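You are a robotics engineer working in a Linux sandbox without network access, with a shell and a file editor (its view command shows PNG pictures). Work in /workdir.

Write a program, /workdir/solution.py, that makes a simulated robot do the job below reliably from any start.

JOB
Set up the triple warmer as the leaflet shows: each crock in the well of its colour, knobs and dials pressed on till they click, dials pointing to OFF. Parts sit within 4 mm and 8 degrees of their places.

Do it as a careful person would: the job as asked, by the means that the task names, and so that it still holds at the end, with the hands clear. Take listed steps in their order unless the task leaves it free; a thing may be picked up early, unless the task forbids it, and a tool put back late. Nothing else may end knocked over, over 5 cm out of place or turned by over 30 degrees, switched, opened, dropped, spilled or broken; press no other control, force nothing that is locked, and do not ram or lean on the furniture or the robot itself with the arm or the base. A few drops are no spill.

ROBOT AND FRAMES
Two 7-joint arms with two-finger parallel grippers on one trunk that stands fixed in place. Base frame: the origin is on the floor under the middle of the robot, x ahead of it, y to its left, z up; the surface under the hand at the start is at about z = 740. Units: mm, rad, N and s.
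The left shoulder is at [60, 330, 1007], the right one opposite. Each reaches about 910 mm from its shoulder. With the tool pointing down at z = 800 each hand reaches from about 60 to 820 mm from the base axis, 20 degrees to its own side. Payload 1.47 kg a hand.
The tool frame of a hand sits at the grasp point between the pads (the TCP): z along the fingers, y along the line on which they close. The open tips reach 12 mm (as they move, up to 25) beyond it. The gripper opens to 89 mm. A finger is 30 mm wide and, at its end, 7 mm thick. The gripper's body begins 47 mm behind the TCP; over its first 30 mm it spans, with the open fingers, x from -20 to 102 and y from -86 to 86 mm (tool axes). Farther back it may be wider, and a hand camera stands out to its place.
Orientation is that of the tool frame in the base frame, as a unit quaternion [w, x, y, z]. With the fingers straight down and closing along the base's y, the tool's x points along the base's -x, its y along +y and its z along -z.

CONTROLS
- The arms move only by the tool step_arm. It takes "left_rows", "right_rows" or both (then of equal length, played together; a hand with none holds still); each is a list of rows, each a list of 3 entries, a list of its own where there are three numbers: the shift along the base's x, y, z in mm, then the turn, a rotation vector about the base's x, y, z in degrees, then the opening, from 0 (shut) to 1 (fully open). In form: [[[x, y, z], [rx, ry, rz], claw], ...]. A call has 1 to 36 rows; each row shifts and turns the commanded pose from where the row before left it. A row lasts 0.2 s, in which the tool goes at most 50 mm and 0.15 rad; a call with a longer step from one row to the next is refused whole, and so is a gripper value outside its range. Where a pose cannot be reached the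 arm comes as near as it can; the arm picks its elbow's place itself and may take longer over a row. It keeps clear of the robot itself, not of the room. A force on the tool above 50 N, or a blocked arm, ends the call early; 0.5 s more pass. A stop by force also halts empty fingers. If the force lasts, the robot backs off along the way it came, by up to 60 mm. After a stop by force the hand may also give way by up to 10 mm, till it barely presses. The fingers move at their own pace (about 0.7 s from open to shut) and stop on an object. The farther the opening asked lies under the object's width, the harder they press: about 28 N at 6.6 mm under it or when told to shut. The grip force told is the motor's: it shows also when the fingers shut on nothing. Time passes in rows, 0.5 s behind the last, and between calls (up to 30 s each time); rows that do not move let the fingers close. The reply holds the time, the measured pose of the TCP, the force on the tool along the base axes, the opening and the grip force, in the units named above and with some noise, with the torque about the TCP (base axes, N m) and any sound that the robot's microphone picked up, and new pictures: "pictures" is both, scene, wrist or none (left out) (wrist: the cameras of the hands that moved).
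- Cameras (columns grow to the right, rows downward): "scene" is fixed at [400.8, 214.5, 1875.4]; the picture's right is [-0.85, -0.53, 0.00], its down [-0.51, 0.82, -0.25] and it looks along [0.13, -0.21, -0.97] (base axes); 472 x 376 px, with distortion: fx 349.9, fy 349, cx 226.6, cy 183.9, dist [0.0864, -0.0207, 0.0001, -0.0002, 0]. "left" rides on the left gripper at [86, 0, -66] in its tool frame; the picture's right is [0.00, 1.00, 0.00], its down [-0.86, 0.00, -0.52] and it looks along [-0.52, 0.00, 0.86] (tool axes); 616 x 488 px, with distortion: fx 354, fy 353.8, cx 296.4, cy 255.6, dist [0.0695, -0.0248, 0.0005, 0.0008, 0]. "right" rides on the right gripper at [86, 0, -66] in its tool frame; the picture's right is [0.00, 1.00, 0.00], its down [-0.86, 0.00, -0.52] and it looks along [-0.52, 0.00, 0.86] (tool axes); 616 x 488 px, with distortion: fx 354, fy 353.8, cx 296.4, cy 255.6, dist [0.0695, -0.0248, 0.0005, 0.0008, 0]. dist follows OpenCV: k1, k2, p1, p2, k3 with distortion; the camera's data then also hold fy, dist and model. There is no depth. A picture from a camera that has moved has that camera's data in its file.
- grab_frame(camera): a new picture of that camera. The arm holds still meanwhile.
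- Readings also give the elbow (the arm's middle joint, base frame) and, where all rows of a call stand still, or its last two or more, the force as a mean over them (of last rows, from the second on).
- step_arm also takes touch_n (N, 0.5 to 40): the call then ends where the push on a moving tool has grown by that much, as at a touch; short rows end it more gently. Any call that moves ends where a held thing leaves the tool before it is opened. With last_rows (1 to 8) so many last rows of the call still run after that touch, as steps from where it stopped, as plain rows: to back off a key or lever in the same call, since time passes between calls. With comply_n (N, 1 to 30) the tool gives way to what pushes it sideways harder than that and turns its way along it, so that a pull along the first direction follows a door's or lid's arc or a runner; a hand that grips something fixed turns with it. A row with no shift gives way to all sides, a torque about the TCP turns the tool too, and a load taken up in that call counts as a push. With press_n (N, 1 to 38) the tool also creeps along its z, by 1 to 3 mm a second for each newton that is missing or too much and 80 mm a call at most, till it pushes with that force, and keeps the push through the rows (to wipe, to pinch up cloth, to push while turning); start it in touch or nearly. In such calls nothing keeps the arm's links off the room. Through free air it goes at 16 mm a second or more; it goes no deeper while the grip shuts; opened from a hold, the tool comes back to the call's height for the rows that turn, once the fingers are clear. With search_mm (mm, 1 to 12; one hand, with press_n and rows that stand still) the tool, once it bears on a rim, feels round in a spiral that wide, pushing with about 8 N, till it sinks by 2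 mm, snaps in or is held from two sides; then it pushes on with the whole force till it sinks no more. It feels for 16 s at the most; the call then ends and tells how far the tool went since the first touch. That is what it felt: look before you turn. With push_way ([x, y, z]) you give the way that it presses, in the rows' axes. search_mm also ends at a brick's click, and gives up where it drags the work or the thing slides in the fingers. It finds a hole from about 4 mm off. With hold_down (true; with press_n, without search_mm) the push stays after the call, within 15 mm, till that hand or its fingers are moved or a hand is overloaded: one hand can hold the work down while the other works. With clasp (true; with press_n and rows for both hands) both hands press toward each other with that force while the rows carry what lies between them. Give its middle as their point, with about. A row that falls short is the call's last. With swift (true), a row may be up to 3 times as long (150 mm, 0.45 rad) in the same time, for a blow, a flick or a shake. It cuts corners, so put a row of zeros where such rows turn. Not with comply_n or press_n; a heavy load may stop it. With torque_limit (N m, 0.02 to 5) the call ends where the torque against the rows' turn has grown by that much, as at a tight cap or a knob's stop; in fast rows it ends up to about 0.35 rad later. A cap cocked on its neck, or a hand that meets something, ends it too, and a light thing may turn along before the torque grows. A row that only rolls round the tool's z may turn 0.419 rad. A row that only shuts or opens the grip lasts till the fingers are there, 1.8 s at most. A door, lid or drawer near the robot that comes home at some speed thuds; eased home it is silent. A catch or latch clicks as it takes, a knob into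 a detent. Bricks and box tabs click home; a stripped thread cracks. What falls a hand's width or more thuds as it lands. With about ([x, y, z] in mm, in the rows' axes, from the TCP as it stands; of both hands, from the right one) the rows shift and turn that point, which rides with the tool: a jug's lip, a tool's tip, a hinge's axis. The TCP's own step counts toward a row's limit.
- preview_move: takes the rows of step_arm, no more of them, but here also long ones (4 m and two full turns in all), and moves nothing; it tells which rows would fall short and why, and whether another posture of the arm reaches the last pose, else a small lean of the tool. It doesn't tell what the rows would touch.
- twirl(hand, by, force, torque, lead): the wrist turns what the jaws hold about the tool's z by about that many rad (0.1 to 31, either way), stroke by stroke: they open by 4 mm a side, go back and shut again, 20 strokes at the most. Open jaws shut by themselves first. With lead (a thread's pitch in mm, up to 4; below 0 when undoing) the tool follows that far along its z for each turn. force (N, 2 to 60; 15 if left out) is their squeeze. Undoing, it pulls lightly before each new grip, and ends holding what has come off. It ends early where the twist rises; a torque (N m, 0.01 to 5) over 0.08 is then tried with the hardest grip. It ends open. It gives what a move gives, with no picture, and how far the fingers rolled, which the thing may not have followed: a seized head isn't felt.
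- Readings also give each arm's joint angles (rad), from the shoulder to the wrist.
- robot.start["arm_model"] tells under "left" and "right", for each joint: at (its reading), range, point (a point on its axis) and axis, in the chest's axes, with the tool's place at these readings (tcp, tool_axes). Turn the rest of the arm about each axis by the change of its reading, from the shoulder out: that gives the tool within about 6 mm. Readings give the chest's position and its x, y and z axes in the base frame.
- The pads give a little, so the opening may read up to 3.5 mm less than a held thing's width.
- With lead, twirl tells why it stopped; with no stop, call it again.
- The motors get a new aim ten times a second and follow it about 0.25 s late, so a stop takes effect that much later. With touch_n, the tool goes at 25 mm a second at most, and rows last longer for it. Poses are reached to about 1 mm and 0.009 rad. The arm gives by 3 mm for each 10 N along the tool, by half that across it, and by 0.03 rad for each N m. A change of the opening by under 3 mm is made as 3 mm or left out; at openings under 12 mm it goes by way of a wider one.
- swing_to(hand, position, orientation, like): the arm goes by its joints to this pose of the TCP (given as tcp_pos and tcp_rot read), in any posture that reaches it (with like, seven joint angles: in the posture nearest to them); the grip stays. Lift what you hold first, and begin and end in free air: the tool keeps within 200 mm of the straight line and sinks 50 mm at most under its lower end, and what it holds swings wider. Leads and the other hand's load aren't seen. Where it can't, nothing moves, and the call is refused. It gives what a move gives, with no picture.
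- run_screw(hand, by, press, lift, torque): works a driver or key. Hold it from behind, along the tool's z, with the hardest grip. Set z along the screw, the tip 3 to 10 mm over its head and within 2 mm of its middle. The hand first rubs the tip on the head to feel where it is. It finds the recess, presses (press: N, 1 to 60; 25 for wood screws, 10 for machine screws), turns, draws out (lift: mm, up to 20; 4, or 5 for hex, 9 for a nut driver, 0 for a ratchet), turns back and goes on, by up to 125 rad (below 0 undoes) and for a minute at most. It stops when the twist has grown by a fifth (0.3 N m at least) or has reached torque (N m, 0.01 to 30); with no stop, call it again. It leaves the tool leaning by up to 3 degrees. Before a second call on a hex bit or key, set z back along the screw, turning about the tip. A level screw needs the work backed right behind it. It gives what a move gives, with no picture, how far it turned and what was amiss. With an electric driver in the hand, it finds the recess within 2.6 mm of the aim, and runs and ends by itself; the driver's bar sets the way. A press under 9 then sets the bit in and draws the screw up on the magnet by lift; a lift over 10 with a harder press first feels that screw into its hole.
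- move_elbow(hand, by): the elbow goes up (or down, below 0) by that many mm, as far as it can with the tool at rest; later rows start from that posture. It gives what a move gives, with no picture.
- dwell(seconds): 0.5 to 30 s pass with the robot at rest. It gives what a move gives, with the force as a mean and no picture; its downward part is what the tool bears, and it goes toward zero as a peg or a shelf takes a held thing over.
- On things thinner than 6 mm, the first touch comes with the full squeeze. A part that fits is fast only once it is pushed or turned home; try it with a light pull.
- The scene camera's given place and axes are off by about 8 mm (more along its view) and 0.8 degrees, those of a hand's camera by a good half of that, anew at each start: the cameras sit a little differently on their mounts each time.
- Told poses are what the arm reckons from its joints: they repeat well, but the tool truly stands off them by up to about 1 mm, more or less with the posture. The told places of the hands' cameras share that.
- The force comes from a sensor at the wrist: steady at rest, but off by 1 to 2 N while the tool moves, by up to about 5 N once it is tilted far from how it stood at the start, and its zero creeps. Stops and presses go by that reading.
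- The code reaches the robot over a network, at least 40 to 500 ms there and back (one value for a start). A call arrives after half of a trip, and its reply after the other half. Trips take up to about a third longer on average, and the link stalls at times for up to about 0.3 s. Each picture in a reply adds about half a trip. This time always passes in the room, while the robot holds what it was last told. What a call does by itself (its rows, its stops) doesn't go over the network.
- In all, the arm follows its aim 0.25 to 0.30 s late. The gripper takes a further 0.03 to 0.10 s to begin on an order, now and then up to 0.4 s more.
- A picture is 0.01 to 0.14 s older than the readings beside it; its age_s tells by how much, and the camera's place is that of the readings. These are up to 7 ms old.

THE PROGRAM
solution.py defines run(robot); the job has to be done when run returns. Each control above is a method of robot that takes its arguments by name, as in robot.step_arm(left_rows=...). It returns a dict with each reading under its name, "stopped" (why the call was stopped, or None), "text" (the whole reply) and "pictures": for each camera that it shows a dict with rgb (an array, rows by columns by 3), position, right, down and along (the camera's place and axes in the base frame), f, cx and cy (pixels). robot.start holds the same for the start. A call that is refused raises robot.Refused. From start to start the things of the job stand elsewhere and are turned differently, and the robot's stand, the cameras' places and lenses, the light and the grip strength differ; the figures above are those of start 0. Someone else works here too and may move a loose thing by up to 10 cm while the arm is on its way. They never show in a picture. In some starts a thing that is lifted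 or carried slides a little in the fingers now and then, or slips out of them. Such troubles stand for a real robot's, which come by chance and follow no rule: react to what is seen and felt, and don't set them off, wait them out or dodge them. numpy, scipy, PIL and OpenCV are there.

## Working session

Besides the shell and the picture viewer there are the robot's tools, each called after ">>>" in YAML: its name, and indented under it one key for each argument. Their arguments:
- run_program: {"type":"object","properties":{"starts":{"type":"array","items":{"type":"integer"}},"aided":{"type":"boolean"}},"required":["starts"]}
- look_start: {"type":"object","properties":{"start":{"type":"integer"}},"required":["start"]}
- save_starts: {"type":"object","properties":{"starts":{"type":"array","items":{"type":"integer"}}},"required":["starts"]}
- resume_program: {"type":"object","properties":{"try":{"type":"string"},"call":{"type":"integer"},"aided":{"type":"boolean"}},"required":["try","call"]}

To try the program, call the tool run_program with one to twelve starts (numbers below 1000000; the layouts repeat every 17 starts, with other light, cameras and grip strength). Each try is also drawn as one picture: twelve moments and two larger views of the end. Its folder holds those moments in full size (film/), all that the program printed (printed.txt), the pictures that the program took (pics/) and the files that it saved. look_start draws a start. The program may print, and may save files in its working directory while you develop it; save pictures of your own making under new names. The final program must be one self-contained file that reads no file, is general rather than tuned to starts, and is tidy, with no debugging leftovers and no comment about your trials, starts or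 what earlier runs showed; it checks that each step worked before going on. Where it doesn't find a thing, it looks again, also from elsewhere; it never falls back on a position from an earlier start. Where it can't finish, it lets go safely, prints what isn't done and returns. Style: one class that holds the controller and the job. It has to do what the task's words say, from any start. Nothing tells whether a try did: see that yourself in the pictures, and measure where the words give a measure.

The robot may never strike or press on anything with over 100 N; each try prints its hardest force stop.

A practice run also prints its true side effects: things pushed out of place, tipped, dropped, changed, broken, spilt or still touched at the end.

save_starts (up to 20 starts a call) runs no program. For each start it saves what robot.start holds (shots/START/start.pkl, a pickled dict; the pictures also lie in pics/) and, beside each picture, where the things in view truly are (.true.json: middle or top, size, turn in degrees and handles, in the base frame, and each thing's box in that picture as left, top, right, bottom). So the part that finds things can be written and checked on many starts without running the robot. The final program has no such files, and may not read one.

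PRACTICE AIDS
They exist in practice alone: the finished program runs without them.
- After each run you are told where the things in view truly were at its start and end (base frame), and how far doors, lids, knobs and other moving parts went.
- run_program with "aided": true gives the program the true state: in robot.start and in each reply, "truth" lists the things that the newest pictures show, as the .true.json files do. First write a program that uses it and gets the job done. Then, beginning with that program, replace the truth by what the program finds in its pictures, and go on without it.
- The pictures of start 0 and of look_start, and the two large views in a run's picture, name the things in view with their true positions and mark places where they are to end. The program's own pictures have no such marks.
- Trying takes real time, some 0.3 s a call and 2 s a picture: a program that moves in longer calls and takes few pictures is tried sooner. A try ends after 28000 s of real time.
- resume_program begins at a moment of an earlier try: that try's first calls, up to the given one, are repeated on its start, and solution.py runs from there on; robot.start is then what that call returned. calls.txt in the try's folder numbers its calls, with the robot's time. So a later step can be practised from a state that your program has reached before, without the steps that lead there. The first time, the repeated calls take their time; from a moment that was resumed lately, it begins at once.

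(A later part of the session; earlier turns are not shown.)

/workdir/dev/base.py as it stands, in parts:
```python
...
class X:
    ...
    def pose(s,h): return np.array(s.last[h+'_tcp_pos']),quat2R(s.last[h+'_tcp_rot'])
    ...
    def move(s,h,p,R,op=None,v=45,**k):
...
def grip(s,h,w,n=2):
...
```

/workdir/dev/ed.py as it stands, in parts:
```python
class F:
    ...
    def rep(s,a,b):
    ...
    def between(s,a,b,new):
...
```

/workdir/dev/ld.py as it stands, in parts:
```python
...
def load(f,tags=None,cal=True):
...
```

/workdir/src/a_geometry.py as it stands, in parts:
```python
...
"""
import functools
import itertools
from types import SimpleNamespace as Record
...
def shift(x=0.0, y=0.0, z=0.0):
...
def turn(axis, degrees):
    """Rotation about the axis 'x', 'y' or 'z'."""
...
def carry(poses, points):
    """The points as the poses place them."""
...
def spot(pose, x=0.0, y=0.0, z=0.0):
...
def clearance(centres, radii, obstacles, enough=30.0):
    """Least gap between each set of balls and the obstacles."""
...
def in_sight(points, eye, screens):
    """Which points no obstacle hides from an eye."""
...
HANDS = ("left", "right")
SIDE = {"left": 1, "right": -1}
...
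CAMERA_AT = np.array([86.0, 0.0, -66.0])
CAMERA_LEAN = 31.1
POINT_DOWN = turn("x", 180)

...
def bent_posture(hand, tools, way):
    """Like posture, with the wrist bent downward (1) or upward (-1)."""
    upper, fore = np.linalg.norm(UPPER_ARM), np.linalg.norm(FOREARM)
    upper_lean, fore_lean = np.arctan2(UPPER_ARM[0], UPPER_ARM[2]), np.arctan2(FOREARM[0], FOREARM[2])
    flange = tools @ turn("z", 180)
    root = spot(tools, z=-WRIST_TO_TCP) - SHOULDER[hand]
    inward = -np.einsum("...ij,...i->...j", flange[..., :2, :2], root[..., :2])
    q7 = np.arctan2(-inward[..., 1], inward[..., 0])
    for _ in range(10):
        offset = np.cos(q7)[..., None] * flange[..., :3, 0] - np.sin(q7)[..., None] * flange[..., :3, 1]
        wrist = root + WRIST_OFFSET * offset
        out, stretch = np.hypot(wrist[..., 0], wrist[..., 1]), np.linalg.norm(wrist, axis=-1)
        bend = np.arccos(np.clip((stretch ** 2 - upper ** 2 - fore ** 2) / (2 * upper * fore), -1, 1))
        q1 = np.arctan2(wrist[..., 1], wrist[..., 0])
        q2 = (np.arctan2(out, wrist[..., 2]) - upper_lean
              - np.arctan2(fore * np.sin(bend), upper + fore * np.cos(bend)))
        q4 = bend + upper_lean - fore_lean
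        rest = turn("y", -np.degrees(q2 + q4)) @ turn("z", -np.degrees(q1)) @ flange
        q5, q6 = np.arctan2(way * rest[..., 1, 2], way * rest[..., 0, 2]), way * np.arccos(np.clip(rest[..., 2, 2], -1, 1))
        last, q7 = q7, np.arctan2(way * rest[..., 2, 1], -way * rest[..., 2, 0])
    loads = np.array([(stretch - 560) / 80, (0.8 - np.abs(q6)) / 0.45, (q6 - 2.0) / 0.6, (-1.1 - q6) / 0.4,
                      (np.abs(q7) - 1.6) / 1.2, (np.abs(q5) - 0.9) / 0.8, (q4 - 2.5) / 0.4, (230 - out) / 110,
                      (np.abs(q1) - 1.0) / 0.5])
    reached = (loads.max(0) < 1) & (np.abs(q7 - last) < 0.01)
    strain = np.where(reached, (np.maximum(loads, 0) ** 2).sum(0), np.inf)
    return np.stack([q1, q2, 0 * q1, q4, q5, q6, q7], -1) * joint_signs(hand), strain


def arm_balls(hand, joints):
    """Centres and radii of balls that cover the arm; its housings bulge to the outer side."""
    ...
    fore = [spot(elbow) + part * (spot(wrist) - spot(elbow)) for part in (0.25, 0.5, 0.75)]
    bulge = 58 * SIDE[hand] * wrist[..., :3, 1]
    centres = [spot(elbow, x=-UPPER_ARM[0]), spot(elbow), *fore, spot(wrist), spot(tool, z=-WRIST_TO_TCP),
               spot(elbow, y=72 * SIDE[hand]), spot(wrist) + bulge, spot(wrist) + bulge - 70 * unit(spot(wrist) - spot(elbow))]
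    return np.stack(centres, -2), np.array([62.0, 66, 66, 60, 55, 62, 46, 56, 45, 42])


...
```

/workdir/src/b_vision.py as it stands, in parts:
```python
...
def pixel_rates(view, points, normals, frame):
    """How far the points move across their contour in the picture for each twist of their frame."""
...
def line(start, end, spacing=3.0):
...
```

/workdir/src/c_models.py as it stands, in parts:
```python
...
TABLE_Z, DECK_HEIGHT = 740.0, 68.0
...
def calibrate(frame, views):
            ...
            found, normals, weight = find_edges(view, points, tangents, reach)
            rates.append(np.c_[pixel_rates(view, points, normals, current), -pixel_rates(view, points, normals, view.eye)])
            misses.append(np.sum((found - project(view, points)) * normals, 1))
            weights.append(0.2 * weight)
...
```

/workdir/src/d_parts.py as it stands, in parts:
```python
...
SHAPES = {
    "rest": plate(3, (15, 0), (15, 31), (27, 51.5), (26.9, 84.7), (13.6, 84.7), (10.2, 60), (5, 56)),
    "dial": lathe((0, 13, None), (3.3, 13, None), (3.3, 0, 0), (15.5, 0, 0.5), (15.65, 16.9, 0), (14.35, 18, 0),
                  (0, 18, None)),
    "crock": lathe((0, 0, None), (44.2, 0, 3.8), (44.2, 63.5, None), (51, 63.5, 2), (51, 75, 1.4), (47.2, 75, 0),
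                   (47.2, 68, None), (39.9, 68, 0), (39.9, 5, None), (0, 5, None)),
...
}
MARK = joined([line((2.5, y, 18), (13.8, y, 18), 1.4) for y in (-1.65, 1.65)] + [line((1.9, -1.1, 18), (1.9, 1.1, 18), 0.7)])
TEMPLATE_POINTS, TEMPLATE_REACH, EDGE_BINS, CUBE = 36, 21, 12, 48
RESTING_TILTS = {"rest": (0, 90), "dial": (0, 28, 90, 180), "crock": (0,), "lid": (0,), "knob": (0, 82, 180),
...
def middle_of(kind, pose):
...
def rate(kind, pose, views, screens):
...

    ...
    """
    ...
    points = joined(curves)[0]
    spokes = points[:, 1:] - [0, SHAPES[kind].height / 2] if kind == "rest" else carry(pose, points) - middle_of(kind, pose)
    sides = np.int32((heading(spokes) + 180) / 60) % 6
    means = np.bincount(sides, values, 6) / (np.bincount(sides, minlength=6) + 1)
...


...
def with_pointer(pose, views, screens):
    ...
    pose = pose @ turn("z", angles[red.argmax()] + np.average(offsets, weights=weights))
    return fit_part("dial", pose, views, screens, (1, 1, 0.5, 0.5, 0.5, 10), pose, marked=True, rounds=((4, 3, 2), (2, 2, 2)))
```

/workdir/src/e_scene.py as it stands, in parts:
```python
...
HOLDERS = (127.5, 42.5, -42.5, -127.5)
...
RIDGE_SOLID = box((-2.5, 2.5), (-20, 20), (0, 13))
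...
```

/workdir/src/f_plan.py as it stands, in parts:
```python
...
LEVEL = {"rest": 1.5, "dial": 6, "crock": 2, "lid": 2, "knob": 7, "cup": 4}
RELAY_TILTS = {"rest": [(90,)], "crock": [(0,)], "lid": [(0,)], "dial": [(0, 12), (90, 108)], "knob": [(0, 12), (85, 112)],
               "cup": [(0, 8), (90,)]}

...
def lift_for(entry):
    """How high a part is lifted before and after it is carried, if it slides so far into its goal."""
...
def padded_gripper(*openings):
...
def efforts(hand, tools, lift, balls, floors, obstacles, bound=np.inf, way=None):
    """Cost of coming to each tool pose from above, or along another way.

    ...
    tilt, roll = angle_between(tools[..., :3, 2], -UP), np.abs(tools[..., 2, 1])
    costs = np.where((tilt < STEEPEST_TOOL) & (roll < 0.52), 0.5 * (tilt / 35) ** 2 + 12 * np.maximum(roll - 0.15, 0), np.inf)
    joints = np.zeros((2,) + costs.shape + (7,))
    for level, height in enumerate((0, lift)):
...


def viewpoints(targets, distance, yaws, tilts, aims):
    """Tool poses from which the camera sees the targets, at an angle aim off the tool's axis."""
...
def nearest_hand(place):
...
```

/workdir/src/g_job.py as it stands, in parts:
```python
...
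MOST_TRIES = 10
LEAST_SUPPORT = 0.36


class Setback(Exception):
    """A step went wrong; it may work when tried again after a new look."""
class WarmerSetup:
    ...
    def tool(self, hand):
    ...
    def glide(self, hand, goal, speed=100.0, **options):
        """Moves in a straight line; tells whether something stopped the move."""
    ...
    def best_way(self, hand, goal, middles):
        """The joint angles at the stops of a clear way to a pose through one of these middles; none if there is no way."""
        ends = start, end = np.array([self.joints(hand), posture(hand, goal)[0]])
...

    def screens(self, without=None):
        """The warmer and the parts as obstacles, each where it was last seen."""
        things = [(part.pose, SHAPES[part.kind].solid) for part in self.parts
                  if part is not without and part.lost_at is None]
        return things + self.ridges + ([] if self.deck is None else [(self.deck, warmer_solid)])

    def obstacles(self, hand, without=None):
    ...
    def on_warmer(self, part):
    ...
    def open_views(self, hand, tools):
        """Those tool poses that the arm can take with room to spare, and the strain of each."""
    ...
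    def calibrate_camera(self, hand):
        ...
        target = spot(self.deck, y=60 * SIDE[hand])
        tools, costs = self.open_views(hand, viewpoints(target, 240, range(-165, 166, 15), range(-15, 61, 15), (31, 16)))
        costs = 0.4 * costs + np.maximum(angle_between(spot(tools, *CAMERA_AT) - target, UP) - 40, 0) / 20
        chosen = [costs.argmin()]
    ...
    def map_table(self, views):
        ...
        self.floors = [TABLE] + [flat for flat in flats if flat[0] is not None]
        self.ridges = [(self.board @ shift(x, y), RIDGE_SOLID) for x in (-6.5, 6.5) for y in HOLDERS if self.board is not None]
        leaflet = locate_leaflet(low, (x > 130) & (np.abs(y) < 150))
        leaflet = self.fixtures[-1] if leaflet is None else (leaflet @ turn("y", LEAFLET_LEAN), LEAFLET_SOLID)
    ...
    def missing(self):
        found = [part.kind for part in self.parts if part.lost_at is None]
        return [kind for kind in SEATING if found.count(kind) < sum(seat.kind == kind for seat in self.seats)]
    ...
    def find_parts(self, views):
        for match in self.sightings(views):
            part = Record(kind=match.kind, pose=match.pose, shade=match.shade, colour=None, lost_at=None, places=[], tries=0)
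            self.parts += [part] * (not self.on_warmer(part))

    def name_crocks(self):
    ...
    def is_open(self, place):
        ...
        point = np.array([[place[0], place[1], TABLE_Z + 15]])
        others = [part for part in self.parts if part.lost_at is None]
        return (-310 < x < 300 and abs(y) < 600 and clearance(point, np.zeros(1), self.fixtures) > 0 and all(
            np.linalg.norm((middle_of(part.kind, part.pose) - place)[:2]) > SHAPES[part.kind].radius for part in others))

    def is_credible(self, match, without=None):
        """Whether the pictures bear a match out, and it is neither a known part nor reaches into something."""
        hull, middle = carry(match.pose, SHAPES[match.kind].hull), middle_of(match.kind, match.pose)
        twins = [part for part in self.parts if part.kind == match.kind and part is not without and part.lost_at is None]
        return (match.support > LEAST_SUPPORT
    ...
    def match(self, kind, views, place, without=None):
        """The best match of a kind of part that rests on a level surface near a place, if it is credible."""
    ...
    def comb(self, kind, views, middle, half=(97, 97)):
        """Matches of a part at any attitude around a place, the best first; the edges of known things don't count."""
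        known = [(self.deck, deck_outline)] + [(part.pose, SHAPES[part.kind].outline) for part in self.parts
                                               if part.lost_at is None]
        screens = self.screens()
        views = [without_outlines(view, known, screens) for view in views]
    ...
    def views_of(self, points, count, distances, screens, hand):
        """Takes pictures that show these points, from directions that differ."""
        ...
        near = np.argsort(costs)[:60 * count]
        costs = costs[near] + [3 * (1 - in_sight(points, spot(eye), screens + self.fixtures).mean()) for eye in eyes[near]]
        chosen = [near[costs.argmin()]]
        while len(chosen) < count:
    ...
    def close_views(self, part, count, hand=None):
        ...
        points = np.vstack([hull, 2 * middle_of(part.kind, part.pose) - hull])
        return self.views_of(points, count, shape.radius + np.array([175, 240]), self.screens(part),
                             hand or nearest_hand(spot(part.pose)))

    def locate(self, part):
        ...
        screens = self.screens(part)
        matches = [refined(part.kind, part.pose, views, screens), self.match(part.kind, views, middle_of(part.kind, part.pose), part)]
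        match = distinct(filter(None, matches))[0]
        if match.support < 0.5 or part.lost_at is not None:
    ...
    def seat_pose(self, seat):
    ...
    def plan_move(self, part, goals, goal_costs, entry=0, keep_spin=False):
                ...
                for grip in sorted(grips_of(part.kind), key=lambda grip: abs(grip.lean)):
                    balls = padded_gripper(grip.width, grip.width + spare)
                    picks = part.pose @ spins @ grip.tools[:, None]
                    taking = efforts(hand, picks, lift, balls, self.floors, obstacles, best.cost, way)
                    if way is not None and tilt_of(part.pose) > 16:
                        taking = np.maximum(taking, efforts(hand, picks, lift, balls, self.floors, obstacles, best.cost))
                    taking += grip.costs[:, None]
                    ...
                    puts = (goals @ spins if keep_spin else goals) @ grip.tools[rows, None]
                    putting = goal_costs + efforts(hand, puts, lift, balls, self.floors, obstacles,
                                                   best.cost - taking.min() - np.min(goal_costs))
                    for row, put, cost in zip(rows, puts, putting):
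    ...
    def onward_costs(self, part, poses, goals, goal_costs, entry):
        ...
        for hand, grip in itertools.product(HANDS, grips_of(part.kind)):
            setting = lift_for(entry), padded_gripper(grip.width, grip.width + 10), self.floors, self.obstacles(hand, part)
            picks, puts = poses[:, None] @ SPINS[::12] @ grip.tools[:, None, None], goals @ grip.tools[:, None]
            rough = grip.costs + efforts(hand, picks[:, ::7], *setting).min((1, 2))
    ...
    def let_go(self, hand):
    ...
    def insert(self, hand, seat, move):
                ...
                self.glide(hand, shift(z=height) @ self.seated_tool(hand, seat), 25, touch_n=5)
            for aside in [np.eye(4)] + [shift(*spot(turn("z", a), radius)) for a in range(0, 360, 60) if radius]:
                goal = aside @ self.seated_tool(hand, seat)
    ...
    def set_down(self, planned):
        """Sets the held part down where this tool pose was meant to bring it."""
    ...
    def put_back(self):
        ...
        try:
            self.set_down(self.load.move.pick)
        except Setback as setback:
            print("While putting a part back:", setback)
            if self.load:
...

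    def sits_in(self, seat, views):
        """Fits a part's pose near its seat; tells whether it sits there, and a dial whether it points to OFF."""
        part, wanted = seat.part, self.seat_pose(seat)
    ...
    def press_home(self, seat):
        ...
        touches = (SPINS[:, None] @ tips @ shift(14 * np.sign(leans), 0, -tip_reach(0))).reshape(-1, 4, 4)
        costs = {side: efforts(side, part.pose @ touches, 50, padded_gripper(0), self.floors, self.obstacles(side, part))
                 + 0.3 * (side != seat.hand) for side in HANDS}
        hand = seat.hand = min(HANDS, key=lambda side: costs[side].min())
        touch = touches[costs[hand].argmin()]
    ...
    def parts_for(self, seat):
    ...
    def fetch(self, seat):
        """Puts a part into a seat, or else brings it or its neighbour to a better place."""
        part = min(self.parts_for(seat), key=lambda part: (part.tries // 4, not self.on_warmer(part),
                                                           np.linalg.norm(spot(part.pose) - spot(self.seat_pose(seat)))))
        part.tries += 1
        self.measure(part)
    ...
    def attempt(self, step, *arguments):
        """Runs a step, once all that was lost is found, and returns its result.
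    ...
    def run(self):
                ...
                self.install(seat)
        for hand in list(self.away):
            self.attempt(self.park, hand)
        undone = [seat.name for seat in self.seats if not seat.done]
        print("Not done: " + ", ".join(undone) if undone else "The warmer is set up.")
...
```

```bash
cd /workdir && grep -n "CAMERA_LEAN" -r src dev/*.py | head -3; cat > /tmp/e1.py <<'EOF'
exec(open('/workdir/dev/ed.py').read())
with F('src/a_geometry.py') as f:
    f.rep("CAMERA_LEAN = 31.1\n","")
    f.rep("import functools\n","import contextlib\nimport functools\n")
    f.rep("        q5, q6 = np.arctan2(way * rest[..., 1, 2], way * rest[..., 0, 2]), way * np.arccos(np.clip(rest[..., 2, 2], -1, 1))\n",
          "        q5 = np.arctan2(way * rest[..., 1, 2], way * rest[..., 0, 2])\n        q6 = way * np.arccos(np.clip(rest[..., 2, 2], -1, 1))\n")
    f.rep("    bulge = 58 * SIDE[hand] * wrist[..., :3, 1]\n","    bulge = spot(wrist, y=58 * SIDE[hand])\n")
    f.rep("spot(wrist) + bulge, spot(wrist) + bulge - 70","bulge, bulge - 70")
with F('src/c_models.py') as f:
    f.rep("np.c_[pixel_rates(view, points, normals, current), -pixel_rates(view, points, normals, view.eye)])","np.c_[pixel_rates(view, points, normals, current),\n                               -pixel_rates(view, points, normals, view.eye)])")
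with F('src/d_parts.py') as f:
    f.rep("for y in (-1.65, 1.65)] + [line(","for y in (-1.65, 1.65)]\n              + [line(")
    f.rep('''    spokes = points[:, 1:] - [0, SHAPES[kind].height / 2] if kind == "rest" else carry(pose, points) - middle_of(kind, pose)
''','''    spokes = points - [0, 0, SHAPES[kind].height / 2]
    spokes = spokes[:, 1:] if kind == "rest" else spokes @ pose[:3, :3].T
''')
    f.rep("pose, marked=True, rounds=((4, 3, 2), (2, 2, 2)))","pose, marked=True,\n                    rounds=((4, 3, 2), (2, 2, 2)))")
with F('src/f_plan.py') as f:
    f.rep('''"dial": [(0, 12), (90, 108)], "knob": [(0, 12), (85, 112)],
               "cup"''','''"dial": [(0, 12), (90, 108)],
               "knob": [(0, 12), (85, 112)], "cup"''')
    f.rep("(roll < 0.52), 0.5 * (tilt / 35)","(roll < 0.52),\n                     0.5 * (tilt / 35)")
with F('src/g_job.py') as f:
    f.rep('"""The joint angles at the stops of a clear way to a pose through one of these middles; none if there is no way."""','"""The joint angles at the stops of a clear way to a pose through one of these middles, if there is one."""')
    f.rep("        tools, costs = self.open_views(hand, viewpoints(target, 240, range(-165, 166, 15), range(-15, 61, 15), (31, 16)))\n",
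          "        tools = viewpoints(target, 240, range(-165, 166, 15), range(-15, 61, 15), (31, 16))\n        tools, costs = self.open_views(hand, tools)\n")
    f.rep("        self.ridges = [(self.board @ shift(x, y), RIDGE_SOLID) for x in (-6.5, 6.5) for y in HOLDERS if self.board is not None]\n",
          "        if self.board is not None:\n            self.ridges = [(self.board @ shift(x, y), RIDGE_SOLID) for x in (-6.5, 6.5) for y in HOLDERS]\n")
    f.rep("            part = Record(kind=match.kind, pose=match.pose, shade=match.shade, colour=None, lost_at=None, places=[], tries=0)\n            self.parts += [part] * (not self.on_warmer(part))\n",
          "            if not self.on_warmer(match):\n                self.parts.append(Record(kind=match.kind, pose=match.pose, shade=match.shade, colour=None,\n                                         lost_at=None, places=[], tries=0))\n")
    f.rep('''    def screens(self, without=None):
        """The warmer and the parts as obstacles, each where it was last seen."""
        things = [(part.pose, SHAPES[part.kind].solid) for part in self.parts
                  if part is not without and part.lost_at is None]
''','''    def known_parts(self, without=None):
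        return [part for part in self.parts if part is not without and part.lost_at is None]

    def screens(self, without=None):
        """The warmer and the parts as obstacles, each where it was last seen."""
        things = [(part.pose, SHAPES[part.kind].solid) for part in self.known_parts(without)]
''')
    f.rep("[part.kind for part in self.parts if part.lost_at is None]","[part.kind for part in self.known_parts()]")
    f.between("        others = [part for part in self.parts if part.lost_at is None]\n","\n    def is_credible",'''        return (-310 < x < 300 and abs(y) < 600 and clearance(point, np.zeros(1), self.fixtures) > 0
                and all(np.linalg.norm((middle_of(part.kind, part.pose) - place)[:2]) > SHAPES[part.kind].radius
                        for part in self.known_parts()))
''')
    f.rep("[part for part in self.parts if part.kind == match.kind and part is not without and part.lost_at is None]","[part for part in self.known_parts(without) if part.kind == match.kind]")
    f.rep('''for part in self.parts
                                               if part.lost_at is None]
        screens = self.screens()
''','''for part in self.known_parts()]
        screens = self.screens()
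''')
    f.rep('''don't count."""
        known = ''','''don't count."""
        if not views:
            return []
        known = ''')
    f.rep("        costs = costs[near] + [3 * (1 - in_sight(points, spot(eye), screens + self.fixtures).mean()) for eye in eyes[near]]\n",
          "        hidden = [1 - in_sight(points, spot(eye), screens + self.fixtures).mean() for eye in eyes[near]]\n        costs = costs[near] + 3 * np.array(hidden)\n")
    f.rep("part.pose, views, screens), self.match(part.kind, views, middle_of","part.pose, views, screens),\n                   self.match(part.kind, views, middle_of")
    f.rep('''        return self.views_of(points, count, shape.radius + np.array([175, 240]), self.screens(part),
                             hand or nearest_hand(spot(part.pose)))
''','''        views = self.views_of(points, count, shape.radius + np.array([175, 240]), self.screens(part),
                              hand or nearest_hand(spot(part.pose)))
        if not views:
            raise Setback(f"the camera can't get near the {part.kind}")
        return views
''')
    f.rep('''                    balls = padded_gripper(grip.width, grip.width + spare)
''','''                    setting = lift, padded_gripper(grip.width, grip.width + spare), self.floors, obstacles
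''')
    f.rep("efforts(hand, picks, lift, balls, self.floors, obstacles, best.cost, way)","efforts(hand, picks, *setting, best.cost, way)")
    f.rep("efforts(hand, picks, lift, balls, self.floors, obstacles, best.cost))","efforts(hand, picks, *setting, best.cost))")
    f.rep('''efforts(hand, puts, lift, balls, self.floors, obstacles,
                                                   best.cost - taking.min() - np.min(goal_costs))''',"efforts(hand, puts, *setting, best.cost - taking.min() - np.min(goal_costs))")
    f.rep("            setting = lift_for(entry), padded_gripper(grip.width, grip.width + 10), self.floors, self.obstacles(hand, part)\n",
          "            balls = padded_gripper(grip.width, grip.width + 10)\n            setting = lift_for(entry), balls, self.floors, self.obstacles(hand, part)\n")
    f.rep('''        costs = {side: efforts(side, part.pose @ touches, 50, padded_gripper(0), self.floors, self.obstacles(side, part))
                 + 0.3 * (side != seat.hand) for side in HANDS}
''','''        tools, balls = part.pose @ touches, padded_gripper(0)
        costs = {side: efforts(side, tools, 50, balls, self.floors, self.obstacles(side, part))
                 + 0.3 * (side != seat.hand) for side in HANDS}
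''')
    f.rep('''        part = min(self.parts_for(seat), key=lambda part: (part.tries // 4, not self.on_warmer(part),
                                                           np.linalg.norm(spot(part.pose) - spot(self.seat_pose(seat)))))
''','''        place = spot(self.seat_pose(seat))
        part = min(self.parts_for(seat), key=lambda part: (part.tries // 4, not self.on_warmer(part),
                                                           np.linalg.norm(spot(part.pose) - place)))
''')
    f.rep("for aside in [np.eye(4)] + [shift(*spot(turn(\"z\", a), radius)) for a in range(0, 360, 60) if radius]:",
          "for aside in [np.eye(4)] + [shift(*spot(turn(\"z\", a), radius)) for a in TAP_HEADINGS if radius]:")
    f.rep("LEAST_SUPPORT = 0.36\n","LEAST_SUPPORT = 0.36\nTAP_HEADINGS = (180, 120, 240, 60, 300, 0)\n")
    f.between('''        try:
            self.set_down(self.load.move.pick)''',"\n    def sits_in",'''        with contextlib.suppress(Setback):
            self.set_down(self.load.move.pick)
        with contextlib.suppress(Setback):
            if self.load:
                self.glide(hand, shift(z=TABLE_Z - self.tool(hand)[2, 3]) @ self.tool(hand), 25, touch_n=3)
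                self.let_go(hand)
''')
    f.rep('''        except Setback as setback:
            print("Setback:", setback)''','''        except (Setback, self.robot.Refused) as setback:
            print("Setback:", setback)''')
    f.rep('''        for hand in list(self.away):
            self.attempt(self.park, hand)
''','''        for hand in 3 * HANDS:
            if hand in self.away:
                self.attempt(self.park, hand)
''')
EOF
python /tmp/e1.py; python dev/lint.py; sh build.sh; sed -n '/    def attempt/,$p' src/g_job.py
```

```text
src/a_geometry.py:152:CAMERA_LEAN = 31.1
unused local deck_outline {'eye'}
unused def __init__
    def attempt(self, step, *arguments):
        """Runs a step, once all that was lost is found, and returns its result.

        After a setback it frees the hand and returns False.
        """
        try:
            if self.deck_lost:
                self.find_deck_again()
            for part in self.parts:
                if part.lost_at is not None:
                    self.find_again(part)
            return step(*arguments)
        except (Setback, self.robot.Refused) as setback:
            print("Setback:", setback)
            if self.load:
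                self.put_back()
            return False

    def install(self, seat):
        if not seat.carrier or seat.carrier.done:
            any(self.attempt(self.advance, seat) for _ in range(24))

    def run(self):
        if any(self.attempt(self.survey) for _ in range(3)):
            for part in self.parts:
                any(self.attempt(self.fetch_out, part) for _ in range(3))
            for seat in self.seats:
                self.install(seat)
        for hand in 3 * HANDS:
            if hand in self.away:
                self.attempt(self.park, hand)
        undone = [seat.name for seat in self.seats if not seat.done]
        print("Not done: " + ", ".join(undone) if undone else "The warmer is set up.")


def run(robot):
    WarmerSetup(robot).run()
```

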